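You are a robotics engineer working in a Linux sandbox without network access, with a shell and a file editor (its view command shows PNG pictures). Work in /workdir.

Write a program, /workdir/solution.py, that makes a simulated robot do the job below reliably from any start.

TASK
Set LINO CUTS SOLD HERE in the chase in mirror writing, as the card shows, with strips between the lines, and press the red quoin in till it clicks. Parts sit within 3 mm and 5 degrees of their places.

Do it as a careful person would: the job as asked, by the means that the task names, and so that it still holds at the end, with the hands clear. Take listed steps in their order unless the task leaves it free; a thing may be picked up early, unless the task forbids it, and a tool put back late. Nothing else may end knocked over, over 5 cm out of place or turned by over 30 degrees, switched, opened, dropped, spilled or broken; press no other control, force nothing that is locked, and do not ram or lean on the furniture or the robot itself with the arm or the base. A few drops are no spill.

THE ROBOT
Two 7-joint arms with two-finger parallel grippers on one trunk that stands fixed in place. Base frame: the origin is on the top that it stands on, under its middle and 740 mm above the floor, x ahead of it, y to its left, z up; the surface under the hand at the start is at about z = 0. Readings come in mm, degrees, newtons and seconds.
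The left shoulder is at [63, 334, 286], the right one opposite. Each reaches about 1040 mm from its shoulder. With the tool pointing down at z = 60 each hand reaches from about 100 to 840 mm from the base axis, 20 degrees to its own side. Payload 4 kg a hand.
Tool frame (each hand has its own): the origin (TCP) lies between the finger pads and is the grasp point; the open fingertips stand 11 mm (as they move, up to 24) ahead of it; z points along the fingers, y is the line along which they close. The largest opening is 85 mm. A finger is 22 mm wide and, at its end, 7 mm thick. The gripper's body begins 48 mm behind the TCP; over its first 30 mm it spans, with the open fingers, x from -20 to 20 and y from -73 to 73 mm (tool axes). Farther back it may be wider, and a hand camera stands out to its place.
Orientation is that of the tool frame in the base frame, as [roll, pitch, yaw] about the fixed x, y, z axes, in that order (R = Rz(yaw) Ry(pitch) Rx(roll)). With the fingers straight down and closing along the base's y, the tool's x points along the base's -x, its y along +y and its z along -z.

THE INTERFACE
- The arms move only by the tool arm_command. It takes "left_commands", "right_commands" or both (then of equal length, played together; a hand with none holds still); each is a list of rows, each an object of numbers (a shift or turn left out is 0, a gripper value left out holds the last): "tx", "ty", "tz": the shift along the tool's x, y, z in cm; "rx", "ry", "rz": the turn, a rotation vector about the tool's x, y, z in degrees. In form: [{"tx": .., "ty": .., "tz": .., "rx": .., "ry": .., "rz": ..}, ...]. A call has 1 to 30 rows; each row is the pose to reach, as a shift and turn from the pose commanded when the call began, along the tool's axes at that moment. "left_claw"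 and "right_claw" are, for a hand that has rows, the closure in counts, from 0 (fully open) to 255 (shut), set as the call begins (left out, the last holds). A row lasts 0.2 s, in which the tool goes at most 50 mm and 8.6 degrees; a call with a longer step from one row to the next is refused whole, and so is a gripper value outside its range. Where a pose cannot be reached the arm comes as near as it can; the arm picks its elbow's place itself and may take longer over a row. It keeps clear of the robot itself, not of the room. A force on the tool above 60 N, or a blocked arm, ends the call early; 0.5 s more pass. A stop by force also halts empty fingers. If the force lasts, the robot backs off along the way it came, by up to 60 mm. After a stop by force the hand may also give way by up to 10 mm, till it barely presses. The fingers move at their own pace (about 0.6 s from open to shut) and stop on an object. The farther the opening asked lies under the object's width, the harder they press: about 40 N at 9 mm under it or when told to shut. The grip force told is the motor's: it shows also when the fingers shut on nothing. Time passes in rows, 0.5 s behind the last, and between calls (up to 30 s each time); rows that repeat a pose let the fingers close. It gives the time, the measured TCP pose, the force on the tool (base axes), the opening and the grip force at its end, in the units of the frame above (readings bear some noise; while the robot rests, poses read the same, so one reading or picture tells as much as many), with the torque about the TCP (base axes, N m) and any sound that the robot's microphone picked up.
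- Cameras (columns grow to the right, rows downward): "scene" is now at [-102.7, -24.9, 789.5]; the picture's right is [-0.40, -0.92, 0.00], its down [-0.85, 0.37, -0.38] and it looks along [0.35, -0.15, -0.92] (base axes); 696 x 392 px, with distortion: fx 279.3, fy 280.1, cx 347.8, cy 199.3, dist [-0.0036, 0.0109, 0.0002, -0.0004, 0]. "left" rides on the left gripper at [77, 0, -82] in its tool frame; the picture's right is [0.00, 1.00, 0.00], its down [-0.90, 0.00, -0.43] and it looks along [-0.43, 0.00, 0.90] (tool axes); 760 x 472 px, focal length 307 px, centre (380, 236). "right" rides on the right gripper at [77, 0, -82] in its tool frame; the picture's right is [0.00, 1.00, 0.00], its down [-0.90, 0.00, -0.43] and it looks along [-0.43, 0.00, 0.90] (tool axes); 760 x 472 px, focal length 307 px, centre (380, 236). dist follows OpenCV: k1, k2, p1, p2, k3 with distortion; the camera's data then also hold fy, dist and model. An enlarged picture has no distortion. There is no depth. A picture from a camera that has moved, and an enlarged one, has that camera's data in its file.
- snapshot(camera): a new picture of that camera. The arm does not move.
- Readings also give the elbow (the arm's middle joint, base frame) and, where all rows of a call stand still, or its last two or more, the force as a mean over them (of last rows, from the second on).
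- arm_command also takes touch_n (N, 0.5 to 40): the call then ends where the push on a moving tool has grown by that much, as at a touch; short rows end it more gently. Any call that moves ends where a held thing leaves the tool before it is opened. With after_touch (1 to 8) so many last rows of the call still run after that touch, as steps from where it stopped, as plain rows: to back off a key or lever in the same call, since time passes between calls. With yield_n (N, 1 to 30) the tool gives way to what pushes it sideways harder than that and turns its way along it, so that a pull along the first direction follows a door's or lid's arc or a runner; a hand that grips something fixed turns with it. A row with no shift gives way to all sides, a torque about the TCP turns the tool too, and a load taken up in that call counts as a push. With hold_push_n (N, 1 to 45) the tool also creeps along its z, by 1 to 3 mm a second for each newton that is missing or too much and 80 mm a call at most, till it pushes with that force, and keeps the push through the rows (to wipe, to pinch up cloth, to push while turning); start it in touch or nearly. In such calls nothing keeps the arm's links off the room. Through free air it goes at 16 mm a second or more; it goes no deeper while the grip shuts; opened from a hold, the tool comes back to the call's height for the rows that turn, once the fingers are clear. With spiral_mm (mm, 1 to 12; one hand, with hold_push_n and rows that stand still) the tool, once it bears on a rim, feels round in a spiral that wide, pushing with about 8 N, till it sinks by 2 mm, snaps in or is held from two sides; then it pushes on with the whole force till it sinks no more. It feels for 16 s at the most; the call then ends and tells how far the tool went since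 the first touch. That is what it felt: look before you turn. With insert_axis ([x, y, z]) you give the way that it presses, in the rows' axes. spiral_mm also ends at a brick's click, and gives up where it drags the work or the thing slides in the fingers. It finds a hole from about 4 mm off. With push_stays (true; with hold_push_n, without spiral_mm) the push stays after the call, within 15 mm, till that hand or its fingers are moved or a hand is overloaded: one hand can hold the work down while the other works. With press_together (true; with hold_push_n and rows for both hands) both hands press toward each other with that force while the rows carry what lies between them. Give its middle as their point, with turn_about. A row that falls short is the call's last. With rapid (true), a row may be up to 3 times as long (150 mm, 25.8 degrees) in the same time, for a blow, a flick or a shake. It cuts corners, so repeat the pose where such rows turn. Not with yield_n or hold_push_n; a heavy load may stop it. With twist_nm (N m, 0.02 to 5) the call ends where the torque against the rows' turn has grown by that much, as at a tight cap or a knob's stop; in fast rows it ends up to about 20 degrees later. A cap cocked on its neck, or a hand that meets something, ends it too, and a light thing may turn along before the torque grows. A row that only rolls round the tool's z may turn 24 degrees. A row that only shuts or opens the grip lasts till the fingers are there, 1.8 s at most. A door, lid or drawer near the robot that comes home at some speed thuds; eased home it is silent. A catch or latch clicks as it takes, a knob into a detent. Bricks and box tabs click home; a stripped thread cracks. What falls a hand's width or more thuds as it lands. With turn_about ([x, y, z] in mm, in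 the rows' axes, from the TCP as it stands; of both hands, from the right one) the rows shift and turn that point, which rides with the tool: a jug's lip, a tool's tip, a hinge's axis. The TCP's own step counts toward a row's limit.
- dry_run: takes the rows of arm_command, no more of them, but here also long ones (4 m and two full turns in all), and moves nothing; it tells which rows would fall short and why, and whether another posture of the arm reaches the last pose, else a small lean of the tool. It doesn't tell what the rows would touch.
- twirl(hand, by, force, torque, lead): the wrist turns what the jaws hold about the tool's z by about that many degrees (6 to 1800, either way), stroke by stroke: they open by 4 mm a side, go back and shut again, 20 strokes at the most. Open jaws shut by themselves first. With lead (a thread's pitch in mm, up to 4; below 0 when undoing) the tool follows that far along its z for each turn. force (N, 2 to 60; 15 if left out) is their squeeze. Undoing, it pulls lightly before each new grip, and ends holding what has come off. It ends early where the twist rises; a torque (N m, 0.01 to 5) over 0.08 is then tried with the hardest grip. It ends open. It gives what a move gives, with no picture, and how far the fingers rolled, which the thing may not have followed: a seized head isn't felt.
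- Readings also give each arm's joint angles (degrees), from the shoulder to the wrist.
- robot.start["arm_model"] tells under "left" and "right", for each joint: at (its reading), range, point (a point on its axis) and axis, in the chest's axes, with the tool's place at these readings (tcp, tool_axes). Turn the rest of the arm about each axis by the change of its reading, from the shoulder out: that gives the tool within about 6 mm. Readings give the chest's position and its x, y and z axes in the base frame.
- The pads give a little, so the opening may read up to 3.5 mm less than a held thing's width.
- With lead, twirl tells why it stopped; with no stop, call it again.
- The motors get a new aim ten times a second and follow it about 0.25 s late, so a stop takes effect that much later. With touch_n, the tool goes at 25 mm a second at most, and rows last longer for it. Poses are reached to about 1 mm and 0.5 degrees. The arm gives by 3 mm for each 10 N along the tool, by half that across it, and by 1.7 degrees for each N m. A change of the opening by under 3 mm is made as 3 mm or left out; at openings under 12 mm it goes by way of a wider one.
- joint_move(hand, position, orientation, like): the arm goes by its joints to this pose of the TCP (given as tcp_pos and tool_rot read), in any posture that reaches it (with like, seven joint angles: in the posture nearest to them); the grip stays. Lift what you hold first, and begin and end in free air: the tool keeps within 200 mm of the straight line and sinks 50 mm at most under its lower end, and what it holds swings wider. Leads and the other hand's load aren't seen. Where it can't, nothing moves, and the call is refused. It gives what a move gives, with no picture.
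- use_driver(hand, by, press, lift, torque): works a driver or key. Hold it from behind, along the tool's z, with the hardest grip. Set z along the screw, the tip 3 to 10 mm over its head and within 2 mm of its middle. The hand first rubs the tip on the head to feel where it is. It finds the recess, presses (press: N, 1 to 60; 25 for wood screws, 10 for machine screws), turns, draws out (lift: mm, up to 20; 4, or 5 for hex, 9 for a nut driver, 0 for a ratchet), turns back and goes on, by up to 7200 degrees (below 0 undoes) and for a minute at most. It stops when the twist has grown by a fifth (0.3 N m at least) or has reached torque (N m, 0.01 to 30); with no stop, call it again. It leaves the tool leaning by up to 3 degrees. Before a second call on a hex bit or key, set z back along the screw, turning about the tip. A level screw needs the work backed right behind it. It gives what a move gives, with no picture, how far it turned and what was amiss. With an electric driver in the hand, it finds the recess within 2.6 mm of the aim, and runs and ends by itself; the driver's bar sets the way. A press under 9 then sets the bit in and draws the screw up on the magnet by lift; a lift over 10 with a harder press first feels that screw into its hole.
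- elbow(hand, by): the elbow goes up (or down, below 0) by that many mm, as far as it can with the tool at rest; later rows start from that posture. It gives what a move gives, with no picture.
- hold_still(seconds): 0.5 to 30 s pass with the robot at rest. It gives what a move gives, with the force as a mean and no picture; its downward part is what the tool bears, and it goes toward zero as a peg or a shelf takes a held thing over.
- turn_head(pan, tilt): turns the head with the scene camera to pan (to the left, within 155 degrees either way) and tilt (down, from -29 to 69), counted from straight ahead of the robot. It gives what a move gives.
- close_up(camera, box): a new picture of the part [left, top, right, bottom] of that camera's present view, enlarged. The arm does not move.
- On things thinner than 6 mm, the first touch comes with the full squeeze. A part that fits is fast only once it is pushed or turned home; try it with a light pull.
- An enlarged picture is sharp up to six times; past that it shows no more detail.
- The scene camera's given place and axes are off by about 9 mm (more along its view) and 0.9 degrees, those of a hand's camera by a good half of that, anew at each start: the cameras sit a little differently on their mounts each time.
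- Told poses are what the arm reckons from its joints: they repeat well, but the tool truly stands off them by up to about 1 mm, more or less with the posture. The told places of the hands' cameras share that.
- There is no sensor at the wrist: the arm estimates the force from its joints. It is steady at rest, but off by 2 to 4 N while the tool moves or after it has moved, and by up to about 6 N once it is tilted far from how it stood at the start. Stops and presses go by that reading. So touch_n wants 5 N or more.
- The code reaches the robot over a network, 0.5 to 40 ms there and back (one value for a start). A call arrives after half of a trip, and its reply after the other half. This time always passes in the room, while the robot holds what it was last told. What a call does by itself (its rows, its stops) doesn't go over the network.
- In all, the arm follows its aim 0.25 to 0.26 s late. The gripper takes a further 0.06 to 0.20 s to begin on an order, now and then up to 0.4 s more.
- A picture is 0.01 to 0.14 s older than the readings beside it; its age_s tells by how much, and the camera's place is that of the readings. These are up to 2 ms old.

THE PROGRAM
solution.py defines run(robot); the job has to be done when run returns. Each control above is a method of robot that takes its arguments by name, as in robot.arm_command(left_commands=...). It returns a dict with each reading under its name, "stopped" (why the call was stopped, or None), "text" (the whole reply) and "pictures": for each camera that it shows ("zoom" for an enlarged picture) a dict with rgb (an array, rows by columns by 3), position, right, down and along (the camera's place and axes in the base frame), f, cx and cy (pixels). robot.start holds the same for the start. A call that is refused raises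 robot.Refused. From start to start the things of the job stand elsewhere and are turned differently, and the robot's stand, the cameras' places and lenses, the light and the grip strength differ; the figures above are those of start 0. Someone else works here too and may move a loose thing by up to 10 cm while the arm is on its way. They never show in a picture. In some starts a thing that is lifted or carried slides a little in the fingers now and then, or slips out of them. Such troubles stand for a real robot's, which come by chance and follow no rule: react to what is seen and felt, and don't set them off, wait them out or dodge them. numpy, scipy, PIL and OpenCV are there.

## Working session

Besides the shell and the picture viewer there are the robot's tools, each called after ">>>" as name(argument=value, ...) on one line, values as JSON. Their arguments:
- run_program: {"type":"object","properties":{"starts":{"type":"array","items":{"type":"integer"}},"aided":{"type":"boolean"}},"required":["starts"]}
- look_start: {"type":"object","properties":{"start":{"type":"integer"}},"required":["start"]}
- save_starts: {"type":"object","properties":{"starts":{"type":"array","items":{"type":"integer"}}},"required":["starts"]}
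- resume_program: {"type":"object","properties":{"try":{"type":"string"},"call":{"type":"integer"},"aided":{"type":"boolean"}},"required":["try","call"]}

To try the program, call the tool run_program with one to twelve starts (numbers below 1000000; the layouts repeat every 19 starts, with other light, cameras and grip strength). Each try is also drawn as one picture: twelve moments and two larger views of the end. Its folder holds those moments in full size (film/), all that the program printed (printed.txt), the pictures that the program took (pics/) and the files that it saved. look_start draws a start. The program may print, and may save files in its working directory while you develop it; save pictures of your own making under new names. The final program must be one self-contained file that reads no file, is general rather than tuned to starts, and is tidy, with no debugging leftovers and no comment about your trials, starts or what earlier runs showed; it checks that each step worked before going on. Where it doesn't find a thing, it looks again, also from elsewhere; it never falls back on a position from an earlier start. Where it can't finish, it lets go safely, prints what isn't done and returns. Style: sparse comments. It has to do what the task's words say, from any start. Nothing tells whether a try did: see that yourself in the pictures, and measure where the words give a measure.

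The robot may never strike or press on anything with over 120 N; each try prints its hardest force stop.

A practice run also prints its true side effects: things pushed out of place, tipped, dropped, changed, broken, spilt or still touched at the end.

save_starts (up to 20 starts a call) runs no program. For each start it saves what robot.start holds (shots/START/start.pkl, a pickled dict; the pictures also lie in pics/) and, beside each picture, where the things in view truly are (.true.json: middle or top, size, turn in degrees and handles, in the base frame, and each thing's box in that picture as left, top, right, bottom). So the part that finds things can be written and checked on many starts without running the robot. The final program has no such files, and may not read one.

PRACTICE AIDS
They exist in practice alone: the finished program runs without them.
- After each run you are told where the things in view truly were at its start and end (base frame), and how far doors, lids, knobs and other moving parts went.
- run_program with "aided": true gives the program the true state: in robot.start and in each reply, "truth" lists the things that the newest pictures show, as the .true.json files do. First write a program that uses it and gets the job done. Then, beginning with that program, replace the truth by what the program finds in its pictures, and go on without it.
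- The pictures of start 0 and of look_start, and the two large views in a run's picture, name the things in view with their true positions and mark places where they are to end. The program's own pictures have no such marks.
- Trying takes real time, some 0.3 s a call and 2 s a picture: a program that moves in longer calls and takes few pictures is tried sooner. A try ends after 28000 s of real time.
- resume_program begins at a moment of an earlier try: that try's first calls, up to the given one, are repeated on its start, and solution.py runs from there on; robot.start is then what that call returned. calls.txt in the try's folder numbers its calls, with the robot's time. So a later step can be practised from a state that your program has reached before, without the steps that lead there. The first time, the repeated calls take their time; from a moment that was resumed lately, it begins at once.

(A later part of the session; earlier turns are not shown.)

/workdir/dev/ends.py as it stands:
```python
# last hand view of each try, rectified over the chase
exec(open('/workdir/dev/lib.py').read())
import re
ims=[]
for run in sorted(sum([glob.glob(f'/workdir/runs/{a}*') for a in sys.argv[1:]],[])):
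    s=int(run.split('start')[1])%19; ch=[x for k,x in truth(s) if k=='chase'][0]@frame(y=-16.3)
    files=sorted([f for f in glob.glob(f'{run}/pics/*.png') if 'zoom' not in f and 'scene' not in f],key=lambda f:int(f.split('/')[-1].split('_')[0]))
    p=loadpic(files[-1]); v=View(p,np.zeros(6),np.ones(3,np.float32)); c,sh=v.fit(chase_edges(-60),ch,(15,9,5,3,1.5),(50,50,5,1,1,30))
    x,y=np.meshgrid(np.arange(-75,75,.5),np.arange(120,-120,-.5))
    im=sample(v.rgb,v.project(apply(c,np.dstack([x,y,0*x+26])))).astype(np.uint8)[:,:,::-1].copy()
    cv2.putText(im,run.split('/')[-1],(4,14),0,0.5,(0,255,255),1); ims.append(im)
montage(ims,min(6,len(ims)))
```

View /workdir/pics/a.png

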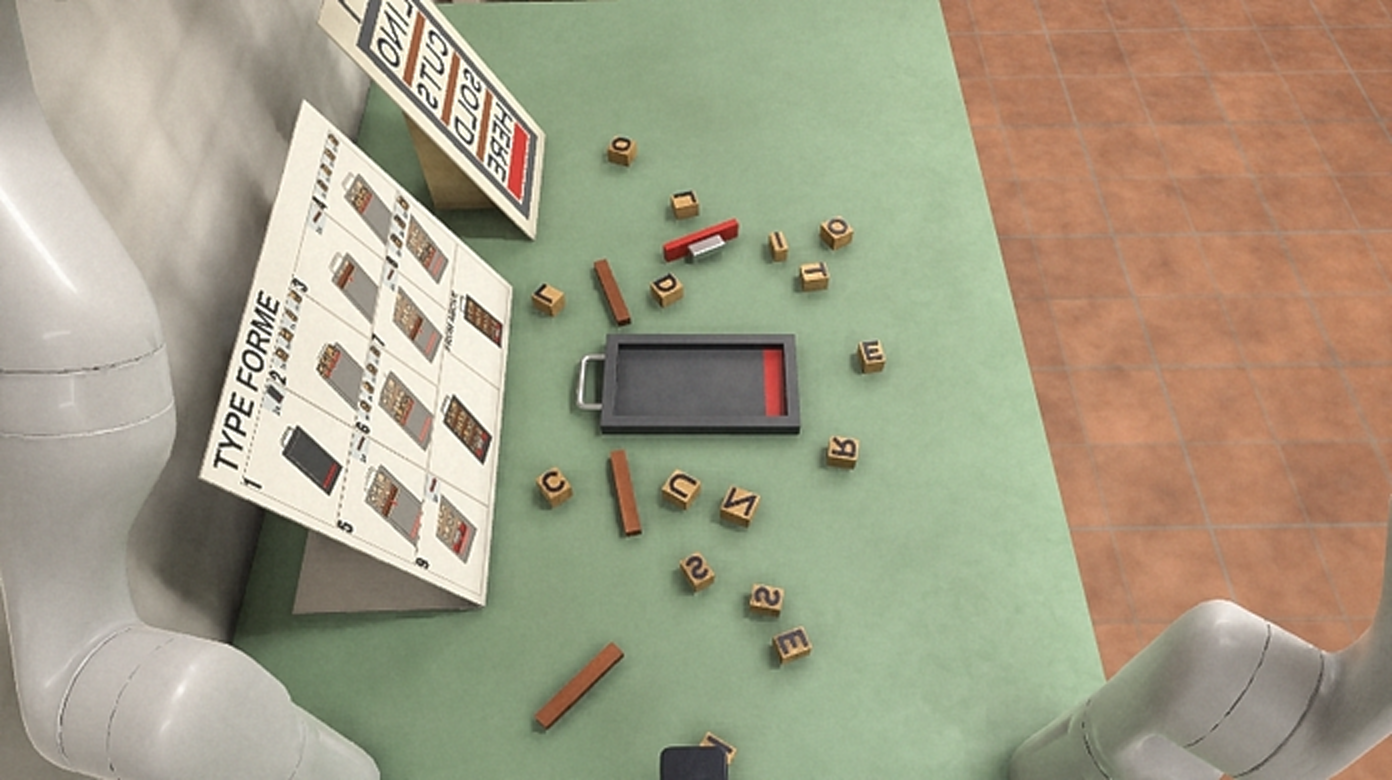

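>>> run_program(starts=[352,353,354,355,356,357,358,359,360,361,362,363])

```text
start 352: the program ran to its end; ended at 1246 s after 650 calls; force stops 0; side effects: none; picture: runs/047_start352/film.png
truly, at the start (base frame, mm): type chase middle [325.0, 84.0, 9.0], turned -95.0 degrees; letter l block middle [395.0, -47.0, 12.0], turned 71.0 degrees; letter i block middle [417.0, -222.0, 12.0], turned 170.0 degrees; letter n block middle [594.0, 377.0, 12.0], turned -164.0 degrees; letter o block middle [88.0, -153.0, 12.0], turned -172.0 degrees; spacing strip middle [325.0, 223.0, 6.0], turned -44.0 degrees; letter c block middle [293.0, 440.0, 12.0], turned -94.0 degrees; letter u block middle [289.0, 345.0, 12.0], turned 116.0 degrees; letter t block middle [145.0, -213.0, 12.0], turned 97.0 degrees; letter s block middle [202.0, 366.0, 12.0], turned -1.0 degrees; spacing strip middle [421.0, 362.0, 6.0], turned -107.0 degrees; letter s block middle [374.0, 547.0, 12.0], turned 75.0 degrees; letter o block middle [296.0, -52.0, 12.0], turned 35.0 degrees; letter l block middle [101.0, 140.0, 12.0], turned 120.0 degrees; letter d block middle [365.0, -296.0, 12.0], turned 21.0 degrees; spacing strip middle [342.0, -107.0, 6.0], turned -178.0 degrees
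truly, at the end (base frame, mm): type chase middle [325.0, 84.0, 9.0], turned -95.0 degrees; letter l block middle [386.0, 41.0, 18.0], turned -95.0 degrees; letter i block middle [388.0, 61.0, 18.0], turned -95.0 degrees; letter n block middle [390.0, 85.0, 18.0], turned 85.0 degrees; letter o block middle [296.0, 72.0, 18.0], turned -95.0 degrees; spacing strip middle [320.0, 84.0, 12.0], turned 85.0 degrees; letter c block middle [340.0, 45.0, 18.0], turned -95.0 degrees; letter u block middle [342.0, 71.0, 18.0], turned -95.0 degrees; letter t block middle [344.0, 98.0, 18.0], turned -95.0 degrees; letter s block middle [294.0, 47.0, 18.0], turned -95.0 degrees; spacing strip middle [274.0, 88.0, 12.0], turned 85.0 degrees; letter s block middle [346.0, 122.0, 18.0], turned 85.0 degrees; letter o block middle [392.0, 115.0, 18.0], turned -95.0 degrees; letter l block middle [298.0, 98.0, 18.0], turned -95.0 degrees; letter d block middle [300.0, 123.0, 18.0], turned -95.0 degrees; spacing strip middle [366.0, 80.0, 12.0], turned 85.0 degrees
Done: the lines are set and the quoin has clicked in.
calls 650, 1245 s

start 353: the program ran to its end; ended at 956 s after 535 calls; force stops 0; side effects: none; picture: runs/047_start353/film.png
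truly, at the start (base frame, mm): type chase middle [316.0, -100.0, 9.0], turned -90.0 degrees; letter l block middle [155.0, 5.0, 12.0], turned -91.0 degrees; letter i block middle [305.0, -450.0, 12.0], turned 156.0 degrees; letter n block middle [445.0, 11.0, 12.0], turned 97.0 degrees; letter o block middle [353.0, -299.0, 12.0], turned 44.0 degrees; spacing strip middle [359.0, 52.0, 6.0], turned -55.0 degrees; letter c block middle [262.0, 93.0, 12.0], turned -98.0 degrees; letter u block middle [383.0, 146.0, 12.0], turned 178.0 degrees; letter t block middle [162.0, -271.0, 12.0], turned -123.0 degrees; letter s block middle [463.0, 165.0, 12.0], turned -89.0 degrees; spacing strip middle [276.0, 210.0, 6.0], turned -178.0 degrees; letter s block middle [139.0, 259.0, 12.0], turned -93.0 degrees; letter o block middle [212.0, -472.0, 12.0], turned -69.0 degrees; letter l block middle [434.0, -201.0, 12.0], turned -39.0 degrees; letter d block middle [201.0, -219.0, 12.0], turned -84.0 degrees; spacing strip middle [289.0, -250.0, 6.0], turned -92.0 degrees
truly, at the end (base frame, mm): type chase middle [316.0, -100.0, 9.0], turned -90.0 degrees; letter l block middle [289.0, -89.0, 18.0], turned -90.0 degrees; letter i block middle [381.0, -119.0, 18.0], turned -90.0 degrees; letter n block middle [381.0, -95.0, 18.0], turned -90.0 degrees; letter o block middle [381.0, -65.0, 18.0], turned -90.0 degrees; spacing strip middle [358.0, -100.0, 12.0], turned 90.0 degrees; letter c block middle [335.0, -138.0, 18.0], turned -90.0 degrees; letter u block middle [335.0, -112.0, 18.0], turned -90.0 degrees; letter t block middle [335.0, -85.0, 18.0], turned -90.0 degrees; letter s block middle [335.0, -62.0, 18.0], turned 90.0 degrees; spacing strip middle [266.0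, -101.0, 12.0], turned 90.0 degrees; letter s block middle [289.0, -140.0, 18.0], turned -90.0 degrees; letter o block middle [289.0, -115.0, 18.0], turned 90.0 degrees; letter l block middle [381.0, -139.0, 18.0], turned -90.0 degrees; letter d block middle [289.0, -64.0, 18.0], turned -90.0 degrees; spacing strip middle [312.0, -101.0, 12.0], turned -90.0 degrees
Done: the lines are set and the quoin has clicked in.
calls 535, 1038 s

start 354: the program ran to its end; ended at 1006 s after 596 calls; force stops 0; side effects: none; picture: runs/047_start354/film.png
truly, at the start (base frame, mm): type chase middle [501.0, 19.0, 9.0], turned 0.0 degrees; letter l block middle [891.0, 101.0, 12.0], turned 2.0 degrees; letter i block middle [668.0, 120.0, 12.0], turned 86.0 degrees; letter n block middle [432.0, -225.0, 12.0], turned 87.0 degrees; letter o block middle [871.0, -107.0, 12.0], turned -73.0 degrees; spacing strip middle [349.0, 42.0, 6.0], turned -173.0 degrees; letter c block middle [182.0, -88.0, 12.0], turned -91.0 degrees; letter u block middle [245.0, 56.0, 12.0], turned 94.0 degrees; letter t block middle [730.0, -84.0, 12.0], turned 14.0 degrees; letter s block middle [455.0, -146.0, 12.0], turned -13.0 degrees; spacing strip middle [215.0, -25.0, 6.0], turned -33.0 degrees; letter s block middle [190.0, 56.0, 12.0], turned 135.0 degrees; letter o block middle [614.0, -127.0, 12.0], turned -174.0 degrees; letter l block middle [292.0, -16.0, 12.0], turned 164.0 degrees; letter d block middle [600.0, -43.0, 12.0], turned -100.0 degrees; spacing strip middle [664.0, 50.0, 6.0], turned 12.0 degrees
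truly, at the end (base frame, mm): type chase middle [501.0, 19.0, 9.0], turned 0.0 degrees; letter l block middle [489.0, -9.0, 18.0], turned 0.0 degrees; letter i block middle [519.0, 83.0, 18.0], turned 0.0 degrees; letter n block middle [495.0, 83.0, 18.0], turned 0.0 degrees; letter o block middle [515.0, -9.0, 18.0], turned -180.0 degrees; spacing strip middle [501.0, 60.0, 12.0], turned -180.0 degrees; letter c block middle [539.0, 37.0, 18.0], turned 0.0 degrees; letter u block middle [512.0, 37.0, 18.0], turned 0.0 degrees; letter t block middle [486.0, 37.0, 18.0], turned 0.0 degrees; letter s block middle [540.0, -9.0, 18.0], turned -180.0 degrees; spacing strip middle [501.0, 14.0, 12.0], turned -180.0 degrees; letter s block middle [462.0, 37.0, 18.0], turned -180.0 degrees; letter o block middle [465.0, 83.0, 18.0], turned -180.0 degrees; letter l block middle [539.0, 83.0, 18.0], turned 0.0 degrees; letter d block middle [464.0, -9.0, 18.0], turned 0.0 degrees; spacing strip middle [501.0, -32.0, 12.0], turned 0.0 degrees
Done: the lines are set and the quoin has clicked in.
calls 596, 1074 s

start 355: the program ran to its end; ended at 1192 s after 754 calls; force stops 0; side effects: none; picture: runs/047_start355/film.png
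truly, at the start (base frame, mm): type chase middle [444.0, -205.0, 9.0], turned -42.0 degrees; letter l block middle [217.0, -173.0, 12.0], turned -28.0 degrees; letter i block middle [600.0, -241.0, 12.0], turned 96.0 degrees; letter n block middle [205.0, -44.0, 12.0], turned -153.0 degrees; letter o block middle [401.0, -525.0, 12.0], turned -80.0 degrees; spacing strip middle [291.0, -46.0, 6.0], turned -41.0 degrees; letter c block middle [198.0, -355.0, 12.0], turned 169.0 degrees; letter u block middle [293.0, 38.0, 12.0], turned -3.0 degrees; letter t block middle [466.0, -333.0, 12.0], turned -63.0 degrees; letter s block middle [362.0, -107.0, 12.0], turned 15.0 degrees; spacing strip middle [261.0, 109.0, 6.0], turned -169.0 degrees; letter s block middle [276.0, -353.0, 12.0], turned -32.0 degrees; letter o block middle [684.0, -566.0, 12.0], turned -132.0 degrees; letter l block middle [595.0, -592.0, 12.0], turned -78.0 degrees; letter d block middle [513.0, -517.0, 12.0], turned 50.0 degrees; spacing strip middle [583.0, -300.0, 6.0], turned -43.0 degrees
truly, at the end (base frame, mm): type chase middle [444.0, -205.0, 9.0], turned -42.0 degrees; letter l block middle [417.0, -218.0, 18.0], turned -42.0 degrees; letter i block middle [500.0, -169.0, 18.0], turned -42.0 degrees; letter n block middle [482.0, -153.0, 18.0], turned 138.0 degrees; letter o block middle [460.0, -133.0, 18.0], turned 138.0 degrees; spacing strip middle [441.0, -208.0, 12.0], turned -42.0 degrees; letter c block middle [484.0, -216.0, 18.0], turned -42.0 degrees; letter u block middle [465.0, -199.0, 18.0], turned -42.0 degrees; letter t block middle [445.0, -181.0, 18.0], turned -42.0 degrees; letter s block middle [427.0, -165.0, 18.0], turned 138.0 degrees; spacing strip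 middle [411.0, -243.0, 12.0], turned 138.0 degrees; letter s block middle [455.0, -252.0, 18.0], turned -42.0 degrees; letter o block middle [436.0, -235.0, 18.0], turned 138.0 degrees; letter l block middle [515.0, -182.0, 18.0], turned -42.0 degrees; letter d block middle [398.0, -201.0, 18.0], turned -42.0 degrees; spacing strip middle [472.0, -174.0, 12.0], turned 138.0 degrees
Trying again: the O slipped out of the fingers.
Trying again: the L slipped out of the fingers.
Trying again: the H slipped out of the fingers.
Trying again: the E slipped out of the fingers.
Trying again: the E slipped out of the fingers.
Done: the lines are set and the quoin has clicked in.
calls 754, 1241 s

start 356: the program ran to its end; ended at 1104 s after 583 calls; force stops 0; side effects: none; picture: runs/047_start356/film.png
truly, at the start (base frame, mm): type chase middle [266.0, 150.0, 9.0], turned -90.0 degrees; letter l block middle [180.0, -117.0, 12.0], turned 114.0 degrees; letter i block middle [235.0, -119.0, 12.0], turned 132.0 degrees; letter n block middle [317.0, 390.0, 12.0], turned 147.0 degrees; letter o block middle [256.0, -241.0, 12.0], turned 110.0 degrees; spacing strip middle [324.0, 280.0, 6.0], turned -124.0 degrees; letter c block middle [200.0, -7.0, 12.0], turned 73.0 degrees; letter u block middle [281.0, 551.0, 12.0], turned 129.0 degrees; letter t block middle [398.0, -145.0, 12.0], turned 96.0 degrees; letter s block middle [419.0, 318.0, 12.0], turned 125.0 degrees; spacing strip middle [321.0, 467.0, 6.0], turned 145.0 degrees; letter s block middle [238.0, 262.0, 12.0], turned 155.0 degrees; letter o block middle [228.0, 40.0, 12.0], turned -82.0 degrees; letter l block middle [114.0, -24.0, 12.0], turned -99.0 degrees; letter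 d block middle [154.0, -181.0, 12.0], turned 83.0 degrees; spacing strip middle [278.0, -36.0, 6.0], turned -98.0 degrees
truly, at the end (base frame, mm): type chase middle [266.0, 150.0, 9.0], turned -90.0 degrees; letter l block middle [331.0, 112.0, 18.0], turned -90.0 degrees; letter i block middle [331.0, 132.0, 18.0], turned -90.0 degrees; letter n block middle [331.0, 156.0, 18.0], turned -90.0 degrees; letter o block middle [239.0, 136.0, 18.0], turned -90.0 degrees; spacing strip middle [308.0, 150.0, 12.0], turned -90.0 degrees; letter c block middle [285.0, 112.0, 18.0], turned -90.0 degrees; letter u block middle [285.0, 138.0, 18.0], turned -90.0 degrees; letter t block middle [285.0, 165.0, 18.0], turned -90.0 degrees; letter s block middle [239.0, 111.0, 18.0], turned -90.0 degrees; spacing strip middle [216.0, 150.0, 12.0], turned -90.0 degrees; letter s block middle [285.0, 189.0, 18.0], turned -90.0 degrees; letter o block middle [331.0, 186.0, 18.0], turned -90.0 degrees; letter l block middle [239.0, 162.0, 18.0], turned -90.0 degrees; letter d block middle [239.0, 187.0, 18.0], turned -90.0 degrees; spacing strip middle [262.0, 150.0, 12.0], turned 90.0 degrees
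Done: the lines are set and the quoin has clicked in.
calls 583, 1118 s

start 357: the program ran to its end; ended at 1213 s after 660 calls; force stops 0; side effects: none; picture: runs/047_start357/film.png
truly, at the start (base frame, mm): type chase middle [340.0, -153.0, 9.0], turned -90.0 degrees; letter i block middle [226.0, -257.0, 12.0], turned -148.0 degrees; letter n block middle [266.0, 2.0, 12.0], turned 138.0 degrees; letter o block middle [248.0, -375.0, 12.0], turned -44.0 degrees; spacing strip middle [361.0, 31.0, 6.0], turned -102.0 degrees; letter c block middle [119.0, -127.0, 12.0], turned 79.0 degrees; letter u block middle [223.0, 61.0, 12.0], turned -102.0 degrees; letter t block middle [444.0, -273.0, 12.0], turned -120.0 degrees; letter s block middle [174.0, 134.0, 12.0], turned 152.0 degrees; spacing strip middle [382.0, 175.0, 6.0], turned 60.0 degrees; letter s block middle [205.0, 258.0, 12.0], turned -124.0 degrees; letter o block middle [331.0, -567.0, 12.0], turned 122.0 degrees; letter l block middle [457.0, -52.0, 12.0], turned -48.0 degrees; letter d block middle [345.0, -263.0, 12.0], turned 19.0 degrees; spacing strip middle [393.0, -289.0, 6.0], turned -93.0 degrees; letter h block middle [442.0, 37.0, 12.0], turned 80.0 degrees
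truly, at the end (base frame, mm): type chase middle [340.0, -153.0, 9.0], turned -90.0 degrees; letter l block middle [313.0, -142.0, 18.0], turned -90.0 degrees; letter i block middle [405.0, -172.0, 18.0], turned 90.0 degrees; letter n block middle [405.0, -148.0, 18.0], turned -90.0 degrees; letter o block middle [313.0, -168.0, 18.0], turned 90.0 degrees; spacing strip middle [382.0, -153.0, 12.0], turned 90.0 degrees; letter c block middle [359.0, -191.0, 18.0], turned -90.0 degrees; letter u block middle [359.0, -165.0, 18.0], turned -90.0 degrees; letter t block middle [359.0, -138.0, 18.0], turned -90.0 degrees; letter s block middle [359.0, -115.0, 18.0], turned -90.0 degrees; spacing strip middle [336.0, -154.0, 12.0], turned -90.0 degrees; letter s block middle [313.0, -193.0, 18.0], turned 90.0 degrees; letter o block middle [405.0, -117.0, 18.0], turned -90.0 degrees; letter l block middle [405.0, -192.0, 18.0], turned -90.0 degrees; letter d block middle [313.0, -117.0, 18.0], turned -90.0 degrees; spacing strip middle [290.0, -154.0, 12.0], turned 90.0 degrees
Done: the lines are set and the quoin has clicked in.
calls 660, 1273 s

start 358: the program ran to its end; ended at 1120 s after 626 calls; force stops 0; side effects: none; picture: runs/047_start358/film.png
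truly, at the start (base frame, mm): type chase middle [321.0, 138.0, 9.0], turned -97.0 degrees; letter l block middle [190.0, -42.0, 12.0], turned 82.0 degrees; letter i block middle [230.0, -139.0, 12.0], turned 22.0 degrees; letter n block middle [288.0, 293.0, 12.0], turned 9.0 degrees; letter o block middle [315.0, -339.0, 12.0], turned 2.0 degrees; spacing strip middle [360.0, 318.0, 6.0], turned -100.0 degrees; letter c block middle [307.0, 464.0, 12.0], turned -170.0 degrees; letter u block middle [459.0, 261.0, 12.0], turned -40.0 degrees; letter t block middle [188.0, -193.0, 12.0], turned -129.0 degrees; spacing strip middle [437.0, 434.0, 6.0], turned 55.0 degrees; letter s block middle [321.0, 403.0, 12.0], turned -71.0 degrees; letter o block middle [117.0, -139.0, 12.0], turned -111.0 degrees; letter l block middle [285.0, -31.0, 12.0], turned -18.0 degrees; letter d block middle [370.0, -292.0, 12.0], turned -179.0 degrees; spacing strip middle [432.0, -38.0, 6.0], turned 177.0 degrees; letter h block middle [234.0, 363.0, 12.0], turned -91.0 degrees
truly, at the end (base frame, mm): type chase middle [321.0, 138.0, 9.0], turned -97.0 degrees; letter l block middle [295.0, 153.0, 18.0], turned -97.0 degrees; letter i block middle [383.0, 112.0, 18.0], turned -97.0 degrees; letter n block middle [385.0, 136.0, 18.0], turned -97.0 degrees; letter o block middle [389.0, 166.0, 18.0], turned -97.0 degrees; spacing strip middle [270.0, 144.0, 12.0], turned -97.0 degrees; letter c block middle [335.0, 98.0, 18.0], turned -97.0 degrees; letter u block middle [338.0, 125.0, 18.0], turned -97.0 degrees; letter t block middle [341.0, 151.0, 18.0], turned -97.0 degrees; letter s block middle [289.0, 102.0, 18.0], turned -97.0 degrees; spacing strip middle [316.0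, 138.0, 12.0], turned -97.0 degrees; letter s block middle [343.0, 175.0, 18.0], turned 83.0 degrees; letter o block middle [292.0, 127.0, 18.0], turned 83.0 degrees; letter l block middle [380.0, 93.0, 18.0], turned -97.0 degrees; letter d block middle [298.0, 178.0, 18.0], turned -97.0 degrees; spacing strip middle [362.0, 133.0, 12.0], turned -97.0 degrees
Trying again: the strip slipped out of the fingers.
Trying again: the L slipped out of the fingers.
Done: the lines are set and the quoin has clicked in.
calls 626, 1178 s

start 359: the program ran to its end; ended at 1153 s after 660 calls; force stops 0; side effects: none; picture: runs/047_start359/film.png
truly, at the start (base frame, mm): type chase middle [500.0, 16.0, 9.0], turned 0.0 degrees; letter l block middle [734.0, 116.0, 12.0], turned 24.0 degrees; letter i block middle [816.0, -104.0, 12.0], turned 167.0 degrees; letter n block middle [237.0, 188.0, 12.0], turned -61.0 degrees; letter o block middle [628.0, -135.0, 12.0], turned -157.0 degrees; spacing strip middle [363.0, 97.0, 6.0], turned 10.0 degrees; letter c block middle [322.0, -243.0, 12.0], turned 109.0 degrees; letter u block middle [156.0, -78.0, 12.0], turned -80.0 degrees; letter t block middle [933.0, -63.0, 12.0], turned 95.0 degrees; letter s block middle [252.0, 111.0, 12.0], turned 151.0 degrees; spacing strip middle [246.0, -26.0, 6.0], turned -69.0 degrees; letter s block middle [507.0, -205.0, 12.0], turned 21.0 degrees; letter o block middle [681.0, -36.0, 12.0], turned -80.0 degrees; letter l block middle [344.0, -161.0, 12.0], turned 46.0 degrees; letter d block middle [747.0, -63.0, 12.0], turned -102.0 degrees; spacing strip middle [630.0, 58.0, 6.0], turned -31.0 degrees
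truly, at the end (base frame, mm): type chase middle [500.0, 16.0, 9.0], turned 0.0 degrees; letter l block middle [489.0, -11.0, 18.0], turned 0.0 degrees; letter i block middle [519.0, 81.0, 18.0], turned 0.0 degrees; letter n block middle [495.0, 81.0, 18.0], turned 180.0 degrees; letter o block middle [464.0, 81.0, 18.0], turned 180.0 degrees; spacing strip middle [500.0, 58.0, 12.0], turned 0.0 degrees; letter c block middle [538.0, 35.0, 18.0], turned 0.0 degrees; letter u block middle [511.0, 35.0, 18.0], turned 0.0 degrees; letter t block middle [485.0, 35.0, 18.0], turned 0.0 degrees; letter s block middle [540.0, -11.0, 18.0], turned 0.0 degrees; spacing strip middle [500.0, 12.0, 12.0], turned 180.0 degrees; letter s block middle [461.0, 35.0, 18.0], turned 0.0 degrees; letter o block middle [515.0, -11.0, 18.0], turned 180.0 degrees; letter l block middle [539.0, 81.0, 18.0], turned 0.0 degrees; letter d block middle [464.0, -11.0, 18.0], turned 0.0 degrees; spacing strip middle [501.0, -34.0, 12.0], turned 180.0 degrees
Trying again: the I slipped out of the fingers.
Trying again: the T slipped out of the fingers.
Done: the lines are set and the quoin has clicked in.
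calls 660, 1173 s

start 360: the program ran to its end; ended at 1408 s after 873 calls; force stops 0; side effects: none; picture: runs/047_start360/film.png
truly, at the start (base frame, mm): type chase middle [300.0, -41.0, 9.0], turned -54.0 degrees; letter l block middle [304.0, -367.0, 12.0], turned 47.0 degrees; letter i block middle [508.0, -237.0, 12.0], turned 117.0 degrees; letter n block middle [108.0, -170.0, 12.0], turned -142.0 degrees; letter o block middle [392.0, -455.0, 12.0], turned 97.0 degrees; spacing strip middle [223.0, 96.0, 6.0], turned -45.0 degrees; letter c block middle [80.0, -44.0, 12.0], turned -56.0 degrees; letter u block middle [180.0, 51.0, 12.0], turned -132.0 degrees; letter t block middle [483.0, -78.0, 12.0], turned 82.0 degrees; letter s block middle [107.0, 91.0, 12.0], turned -49.0 degrees; spacing strip middle [179.0, 214.0, 6.0], turned -134.0 degrees; letter s block middle [14.0, 113.0, 12.0], turned -101.0 degrees; letter o block middle [607.0, -175.0, 12.0], turned 57.0 degrees; letter l block middle [342.0, -234.0, 12.0], turned -28.0 degrees; letter d block middle [354.0, -298.0, 12.0], turned 136.0 degrees; spacing strip middle [464.0, -156.0, 6.0], turned -39.0 degrees
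truly, at the end (base frame, mm): type chase middle [300.0, -41.0, 9.0], turned -54.0 degrees; letter l block middle [271.0, -48.0, 18.0], turned -54.0 degrees; letter i block middle [363.0, -18.0, 18.0], turned -54.0 degrees; letter n block middle [349.0, 2.0, 18.0], turned 126.0 degrees; letter o block middle [286.0, -69.0, 18.0], turned -54.0 degrees; spacing strip middle [297.0, -44.0, 12.0], turned 126.0 degrees; letter c block middle [337.0, -61.0, 18.0], turned -54.0 degrees; letter u block middle [322.0, -39.0, 18.0], turned -54.0 degrees; letter t block middle [306.0, -18.0, 18.0], turned -54.0 degrees; letter s block middle [292.0, 2.0, 18.0], turned 126.0 degrees; spacing strip middle [259.0, -71.0, 12.0], turned 126.0 degrees; letter s block middle [301.0, -89.0, 18.0], turned 126.0 degrees; letter o block middle [331.0, 26.0, 18.0], turned -54.0 degrees; letter l block middle [375.0, -34.0, 18.0], turned -54.0 degrees; letter d block middle [256.0, -27.0, 18.0], turned -54.0 degrees; spacing strip middle [334.0, -17.0, 12.0], turned 126.0 degrees
Done: the lines are set and the quoin has clicked in.
calls 873, 1436 s

start 361: the program ran to its end; ended at 1035 s after 555 calls; force stops 0; side effects: none; picture: runs/047_start361/film.png
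truly, at the start (base frame, mm): type chase middle [247.0, -77.0, 9.0], turned -95.0 degrees; letter l block middle [176.0, -346.0, 12.0], turned -63.0 degrees; letter i block middle [137.0, -196.0, 12.0], turned 11.0 degrees; letter n block middle [124.0, 182.0, 12.0], turned -32.0 degrees; letter o block middle [290.0, -315.0, 12.0], turned -100.0 degrees; spacing strip middle [322.0, 68.0, 6.0], turned 34.0 degrees; letter c block middle [186.0, 132.0, 12.0], turned -141.0 degrees; letter u block middle [247.0, 195.0, 12.0], turned 163.0 degrees; letter t block middle [353.0, -313.0, 12.0], turned -8.0 degrees; letter s block middle [300.0, 253.0, 12.0], turned -160.0 degrees; spacing strip middle [381.0, 151.0, 6.0], turned -170.0 degrees; letter s block middle [178.0, 75.0, 12.0], turned -136.0 degrees; letter o block middle [488.0, -319.0, 12.0], turned 8.0 degrees; letter l block middle [243.0, -436.0, 12.0], turned 101.0 degrees; letter d block middle [314.0, -370.0, 12.0], turned -176.0 degrees; spacing strip middle [391.0, -228.0, 6.0], turned -62.0 degrees
truly, at the end (base frame, mm): type chase middle [247.0, -77.0, 9.0], turned -95.0 degrees; letter l block middle [308.0, -121.0, 18.0], turned -95.0 degrees; letter i block middle [309.0, -101.0, 18.0], turned 85.0 degrees; letter n block middle [311.0, -77.0, 18.0], turned 85.0 degrees; letter o block middle [314.0, -47.0, 18.0], turned 85.0 degrees; spacing strip middle [242.0, -77.0, 12.0], turned -95.0 degrees; letter c block middle [262.0, -116.0, 18.0], turned -95.0 degrees; letter u block middle [264.0, -90.0, 18.0], turned -95.0 degrees; letter t block middle [266.0, -63.0, 18.0], turned -95.0 degrees; letter s block middle [216.0, -114.0, 18.0], turned 85.0 degrees; spacing strip middle [196.0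, -73.0, 12.0], turned 85.0 degrees; letter s block middle [268.0, -40.0, 18.0], turned 85.0 degrees; letter o block middle [218.0, -89.0, 18.0], turned -95.0 degrees; letter l block middle [220.0, -63.0, 18.0], turned -95.0 degrees; letter d block middle [223.0, -38.0, 18.0], turned -95.0 degrees; spacing strip middle [288.0, -81.0, 12.0], turned -95.0 degrees
Trying again: the I slipped out of the fingers.
Done: the lines are set and the quoin has clicked in.
calls 555, 1092 s

start 362: the program ran to its end; ended at 1298 s after 718 calls; force stops 0; side effects: none; picture: runs/047_start362/film.png
truly, at the start (base frame, mm): type chase middle [323.0, 96.0, 9.0], turned 91.0 degrees; letter l block middle [227.0, 324.0, 12.0], turned 35.0 degrees; letter i block middle [433.0, -51.0, 12.0], turned -5.0 degrees; letter n block middle [425.0, 336.0, 12.0], turned 13.0 degrees; letter o block middle [212.0, -244.0, 12.0], turned 71.0 degrees; spacing strip middle [347.0, 273.0, 6.0], turned -112.0 degrees; letter c block middle [65.0, 203.0, 12.0], turned 103.0 degrees; letter u block middle [425.0, 419.0, 12.0], turned 140.0 degrees; letter t block middle [160.0, 127.0, 12.0], turned -85.0 degrees; letter s block middle [148.0, 226.0, 12.0], turned 73.0 degrees; spacing strip middle [355.0, 432.0, 6.0], turned -75.0 degrees; letter s block middle [197.0, -3.0, 12.0], turned -165.0 degrees; letter o block middle [145.0, -20.0, 12.0], turned -158.0 degrees; letter l block middle [458.0, -120.0, 12.0], turned -24.0 degrees; letter d block middle [435.0, -210.0, 12.0], turned -37.0 degrees; spacing strip middle [335.0, -63.0, 6.0], turned -100.0 degrees
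truly, at the end (base frame, mm): type chase middle [323.0, 96.0, 9.0], turned 91.0 degrees; letter l block middle [258.0, 133.0, 18.0], turned 91.0 degrees; letter i block middle [258.0, 113.0, 18.0], turned -89.0 degrees; letter n block middle [258.0, 89.0, 18.0], turned 91.0 degrees; letter o block middle [259.0, 58.0, 18.0], turned 91.0 degrees; spacing strip middle [327.0, 96.0, 12.0], turned -89.0 degrees; letter c block middle [304.0, 133.0, 18.0], turned 91.0 degrees; letter u block middle [304.0, 107.0, 18.0], turned 91.0 degrees; letter t block middle [305.0, 80.0, 18.0], turned 91.0 degrees; letter s block middle [350.0, 136.0, 18.0], turned 91.0 degrees; spacing strip middle [373.0, 97.0, 12.0], turned -89.0 degrees; letter s block middle [305.0, 57.0, 18.0], turned 91.0 degrees; letter o block middle [350.0, 111.0, 18.0], turned -89.0 degrees; letter l block middle [351.0, 85.0, 18.0], turned 91.0 degrees; letter d block middle [351.0, 60.0, 18.0], turned 91.0 degrees; spacing strip middle [281.0, 95.0, 12.0], turned -89.0 degrees
Trying again: the R slipped out of the fingers.
Trying again: the R slipped out of the fingers.
Done: the lines are set and the quoin has clicked in.
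calls 718, 1301 s

start 363: the program ran to its end; ended at 1128 s after 657 calls; force stops 0; side effects: none; picture: runs/047_start363/film.png
truly, at the start (base frame, mm): type chase middle [507.0, 3.0, 9.0], turned -1.0 degrees; letter l block middle [632.0, 167.0, 12.0], turned 145.0 degrees; letter i block middle [713.0, -114.0, 12.0], turned -79.0 degrees; letter n block middle [344.0, -52.0, 12.0], turned -114.0 degrees; letter o block middle [734.0, -189.0, 12.0], turned 120.0 degrees; spacing strip middle [367.0, 68.0, 6.0], turned 11.0 degrees; letter c block middle [371.0, 144.0, 12.0], turned 125.0 degrees; letter u block middle [366.0, 9.0, 12.0], turned 147.0 degrees; letter t block middle [662.0, -155.0, 12.0], turned -171.0 degrees; letter s block middle [270.0, -6.0, 12.0], turned 120.0 degrees; spacing strip middle [156.0, 107.0, 6.0], turned 136.0 degrees; letter s block middle [238.0, -74.0, 12.0], turned -12.0 degrees; letter o block middle [892.0, 84.0, 12.0], turned 157.0 degrees; letter l block middle [788.0, 1.0, 12.0], turned 15.0 degrees; letter d block middle [644.0, 24.0, 12.0], turned 34.0 degrees; spacing strip middle [647.0, 91.0, 6.0], turned 19.0 degrees
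truly, at the end (base frame, mm): type chase middle [507.0, 3.0, 9.0], turned -1.0 degrees; letter l block middle [547.0, 66.0, 18.0], turned -1.0 degrees; letter i block middle [527.0, 66.0, 18.0], turned 179.0 degrees; letter n block middle [503.0, 67.0, 18.0], turned 179.0 degrees; letter o block middle [472.0, 68.0, 18.0], turned -1.0 degrees; spacing strip middle [508.0, 44.0, 12.0], turned -1.0 degrees; letter c block middle [545.0, 20.0, 18.0], turned -1.0 degrees; letter u block middle [519.0, 21.0, 18.0], turned -1.0 degrees; letter t block middle [492.0, 21.0, 18.0], turned -1.0 degrees; letter s block middle [469.0, 22.0, 18.0], turned 179.0 degrees; spacing strip middle [507.0, -2.0, 12.0], turned -1.0 degrees; letter s block middle [546.0, -26.0, 18.0], turned 179.0 degrees; letter o block middle [521.0, -25.0, 18.0], turned -1.0 degrees; letter l block middle [495.0, -25.0, 18.0], turned -1.0 degrees; letter d block middle [470.0, -24.0, 18.0], turned -1.0 degrees; spacing strip middle [506.0, -48.0, 12.0], turned -1.0 degrees
Done: the lines are set and the quoin has clicked in.
calls 657, 1155 s
```

```bash
cd /workdir; cp -r dev/src dev/src_047; python3 dev/ends.py 047; python3 -c "
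import cv2; im=cv2.imread('/workdir/pics/a.png'); cv2.imwrite('/workdir/pics/a.png',cv2.resize(im,None,fx=.7,fy=.7,interpolation=cv2.INTER_AREA))"; df -h /workdir | tail -1; du -sh runs
```

```text
/dev/vda        252G  7.0G   75G   9% /
4.8G	runs
```

View /workdir/pics/a.png

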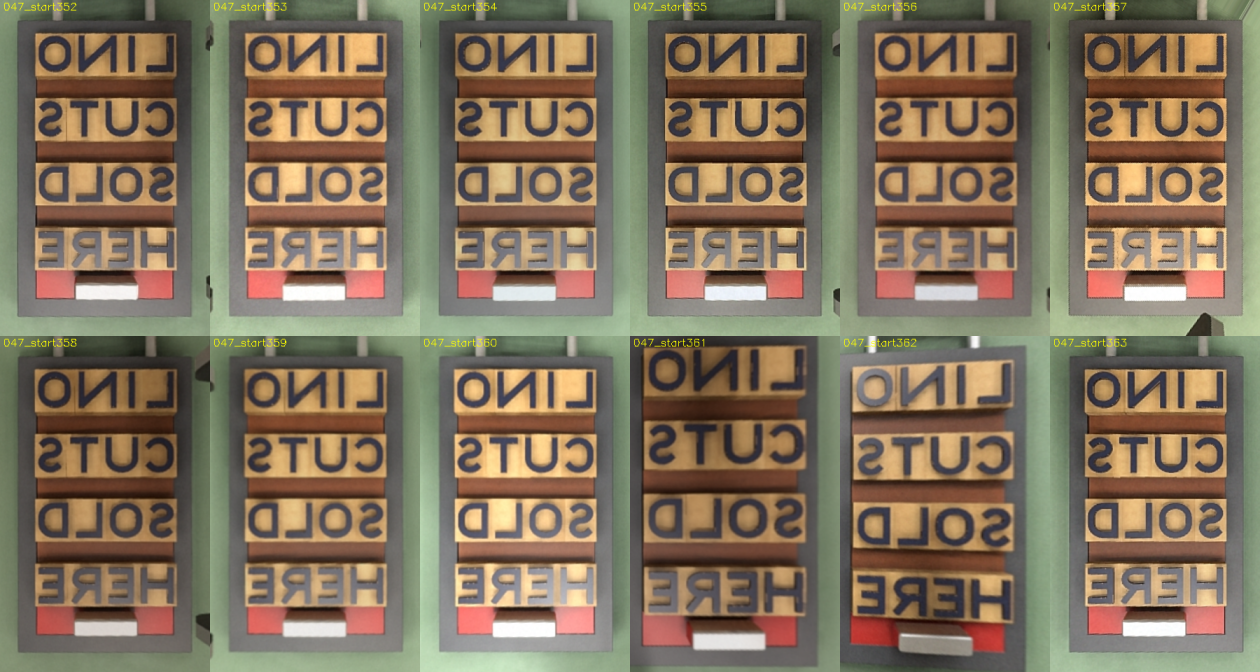

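```bash
cd /workdir; sed -n 140,310p dev/src/a_model.py
```

```text
        "U": [[(-a, top)] + arc(0, -1, a, a, 180, 360) + [(a, top)]],
    }[letter]


@lru_cache(None)
def glyph(letter):
    """The letter as a picture of 0.1 mm a pixel; rows run along y and the middle is at 200."""
    picture = np.zeros((401, 401), np.uint8)
    y, x = (np.mgrid[:401, :401] - 200) / 10
    for line in strokes(letter):
        line = np.array(line)
        for start, end in zip(line, line[1:]):
            u, v = unit(end - start)
            along = (x - start[0]) * u + (y - start[1]) * v
            across = (x - start[0]) * v - (y - start[1]) * u
            picture[(along >= 0) & (along <= np.linalg.norm(end - start)) & (abs(across) <= STROKE / 2)] = 1
        for joint in line[1:-1]:
            picture[np.hypot(x - joint[0], y - joint[1]) <= STROKE / 2] = 1
    return picture.astype(np.float32)


def colour_of(kind):
    return "wood" if kind in WIDTH else kind


def kinds_of(colour):
    return tuple(kind for kind in SIZE if colour_of(kind) == colour)


def height_of(kind):
    return FACE if kind in WIDTH else KNOB[2] if kind == "quoin" else SIZE[kind][2]


def stance(kind, pitch=0, roll=0):
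    """The pose of a part that is turned so and lies on the origin."""
    turn = frame(pitch=pitch, roll=roll)
    points = apply(turn, corners((*SIZE[kind][:2], height_of(kind))))
    return frame(*-points.mean(0)[:2], -points[:, 2].min()) @ turn


def stances(kind):
    """All the ways in which a part can lie."""
    turns = [(0, 0), (0, 90)] + [(90, 0)] * (kind in WIDTH) + [(0, 180)] * (kind != "strip")
    turns += [(0, -90), (-90, 0)] * (kind not in SYMMETRIC)
    return [stance(kind, *turn) for turn in turns]


class Part:
    def __init__(self, kind, pose, sure=True):
        self.kind, self.pose, self.sure = kind, pose, sure

    def middle(self):
        return apply(self.pose, (0, 0, SIZE[self.kind][2] / 2))

    def turns_needed(self):
        return round(slant(self.pose) / 90)

    def stands_on_table(self):
        return not self.turns_needed() and self.pose[2, 3] < 1

    def solids(self):
        return [SIZE[self.kind], KNOB] if self.kind == "quoin" else [(*SIZE[self.kind][:2], height_of(self.kind))]

    def boxes(self, margin):
        return [box(self.pose, *corners(size)[[0, -1]], margin) for size in self.solids()]

    def outline(self):
        return apply(self.pose, corners(SIZE[self.kind]))

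    def distance(self, point):
        return min(box_distance(apply(inverse, point), low, high) for inverse, low, high, _ in self.boxes(0))


def sample(picture, pixels):
    maps = np.asarray(pixels, np.float32).reshape(-1, pixels.shape[-2], 2)
    values = cv2.remap(picture, maps, None, cv2.INTER_LINEAR, borderMode=cv2.BORDER_REPLICATE)
    return values.reshape(pixels.shape[:-1] + picture.shape[2:])


# Mixes of red, green and blue that rise across an edge, going outward, and the power that the colours are raised to:
# a blurred edge between bright and dark is steepest at its true place only in linear light.
INTO_WOOD, OFF_WOOD, OFF_RED = (1, -0.2, -0.8, 1.8), (-1, 0.8, 0.2, 1.8), (-1, 1.2, 0, 1.5)
INTO_GREEN, LIGHTER, DARKER = (-0.5, 1, -0.5, 1), (0.33, 0.33, 0.33, 1), (-0.33, -0.33, -0.33, 1)


def edge(points, normals, near, far, mix):
    """Rows of x, y, the normal, the edge's height on a side facing the camera or away, and the mix."""
    return np.c_[points, normals, np.tile([near, far, *mix], (len(points), 1))]


def rectangle(half_x, half_y, step):
    points, normals = [], []
    for sign in (-1, 1):
        for x in np.linspace(1.5 - half_x, half_x - 1.5, max(8, int(2 * half_x / step))):
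            points.append((x, sign * half_y)), normals.append((0, sign))
        for y in np.linspace(1.5 - half_y, half_y - 1.5, max(8, int(2 * half_y / step))):
            points.append((sign * half_x, y)), normals.append((sign, 0))
    return np.array(points), np.array(normals, float)


@lru_cache(None)
def letter_edges(letter):
    soft = cv2.GaussianBlur(glyph(letter), (0, 0), 3)
    contours = cv2.findContours((soft > 0.5).astype(np.uint8), cv2.RETR_LIST, cv2.CHAIN_APPROX_NONE)[0]
    pixels = np.vstack([contour[::8, 0] for contour in contours])
    column, row = pixels.T
    slope = np.stack([part[row, column] for part in np.gradient(soft)[::-1]], axis=1)
    steep = np.linalg.norm(slope, axis=1)
    points = (pixels - unit(slope) * ((soft[row, column] - 0.5) / steep)[:, None] - 200) / 10
    return edge(points, -unit(slope), BODY, FACE, INTO_WOOD)[steep > 0.93 * np.median(steep)]


@lru_cache(None)
def part_edges(kind):
    x, y, z = SIZE[kind]
    if kind in WIDTH:
        return np.vstack([letter_edges(kind), edge(*rectangle(x / 2, y / 2, 1.5), 0, z, OFF_WOOD)])
    points, normals = rectangle(x / 2, y / 2, 1.5)
    keep, ends = (abs(points[:, 0]) > 30) | (kind == "strip"), normals[:, 0] != 0
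    return np.vstack([edge(points[keep], normals[keep], CHAMFER * (kind == "quoin"), z, OFF_RED),
                      edge(points[ends], normals[ends], z, np.nan, DARKER)])


def chase_edges(filled_to=INNER[1]):
    """The top edges of the rim; its foot is lost in shadow."""
    points, normals = rectangle(*OUTER, 2.5)
    free = (normals[:, 1] < 1) | (abs(points[:, 0]) > 40)
    points, normals = points[free], normals[free]
    outer = [edge(points, normals, RIM, np.nan, DARKER), edge(points, normals, np.nan, RIM, INTO_GREEN)]
    points, normals = rectangle(*INNER, 2.5)
    free = (points[:, 1] < filled_to - 25) | (filled_to >= INNER[1])
    return np.vstack(outer + [edge(points[free], normals[free], np.nan, RIM, LIGHTER)])


def on_board(across, up):
    """The points of a grid on a leaning board, in the frame of the middle of its foot."""
    across, up = np.reshape(np.meshgrid(across, up), (2, -1))
    return np.c_[across, up * np.sin(np.radians(LEAN)), 3 + up * np.cos(np.radians(LEAN))]


def board_corners(name, pose):
    width, height = BOARDS[name]
    return apply(pose, on_board((-width / 2, width / 2), (0, height)))


def board_boxes(boards, margin):
    """The boards with what they lean on: a narrow prop for the card, a full stand for the sheet."""
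    boxes = []
    for name, pose in boards.items():
        width, height = BOARDS[name]
        for half, depth in ((width / 2, 130),) if name == "sheet" else ((width / 2, 12), (PROP / 2, 130)):
            boxes.append(box(pose @ frame(roll=-LEAN), (-half, -1.5, 0), (half, depth, height + 5), margin))
    return boxes


def board_marks(name):
    """What a board should show: a colour, 1 for its presence or -1 for its absence, and where."""
    half, sides = BOARDS[name][0] / 2, np.array([[-1], [1]])
    across, up, bar = np.linspace(9 - half, half - 9, 12), np.linspace(10, 170, 6), np.linspace(-58, 58, 6)
    marks = [("paper", 1, on_board(across, (3, 8))), ("table", 1, on_board(across, (-4, -10)) * (1, 2, 0)),
             ("paper", 1, on_board(sides * (half - 3, half - 8), up)),
             ("paper", -1, on_board(sides * (half + 3, half + 9), up / 2))]
    if name == "sheet":
        pictures = [on_board(x + bar[::2] / 6, y + bar[1::2] / 3) for x, y in ((-153, 218), (-26, 50), (126, 46))]
        return marks + [("paper", 1, on_board((-95, 48, 172), up[:3]))] + [("paper", -1, points) for points in pictures]
    return marks + [("quoin", 1, on_board(bar, (37, 53))), ("strip", 1, on_board(bar, (108, 165, 223))),
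                    ("paper", -1, on_board(sides * 72, up + 10))]
```

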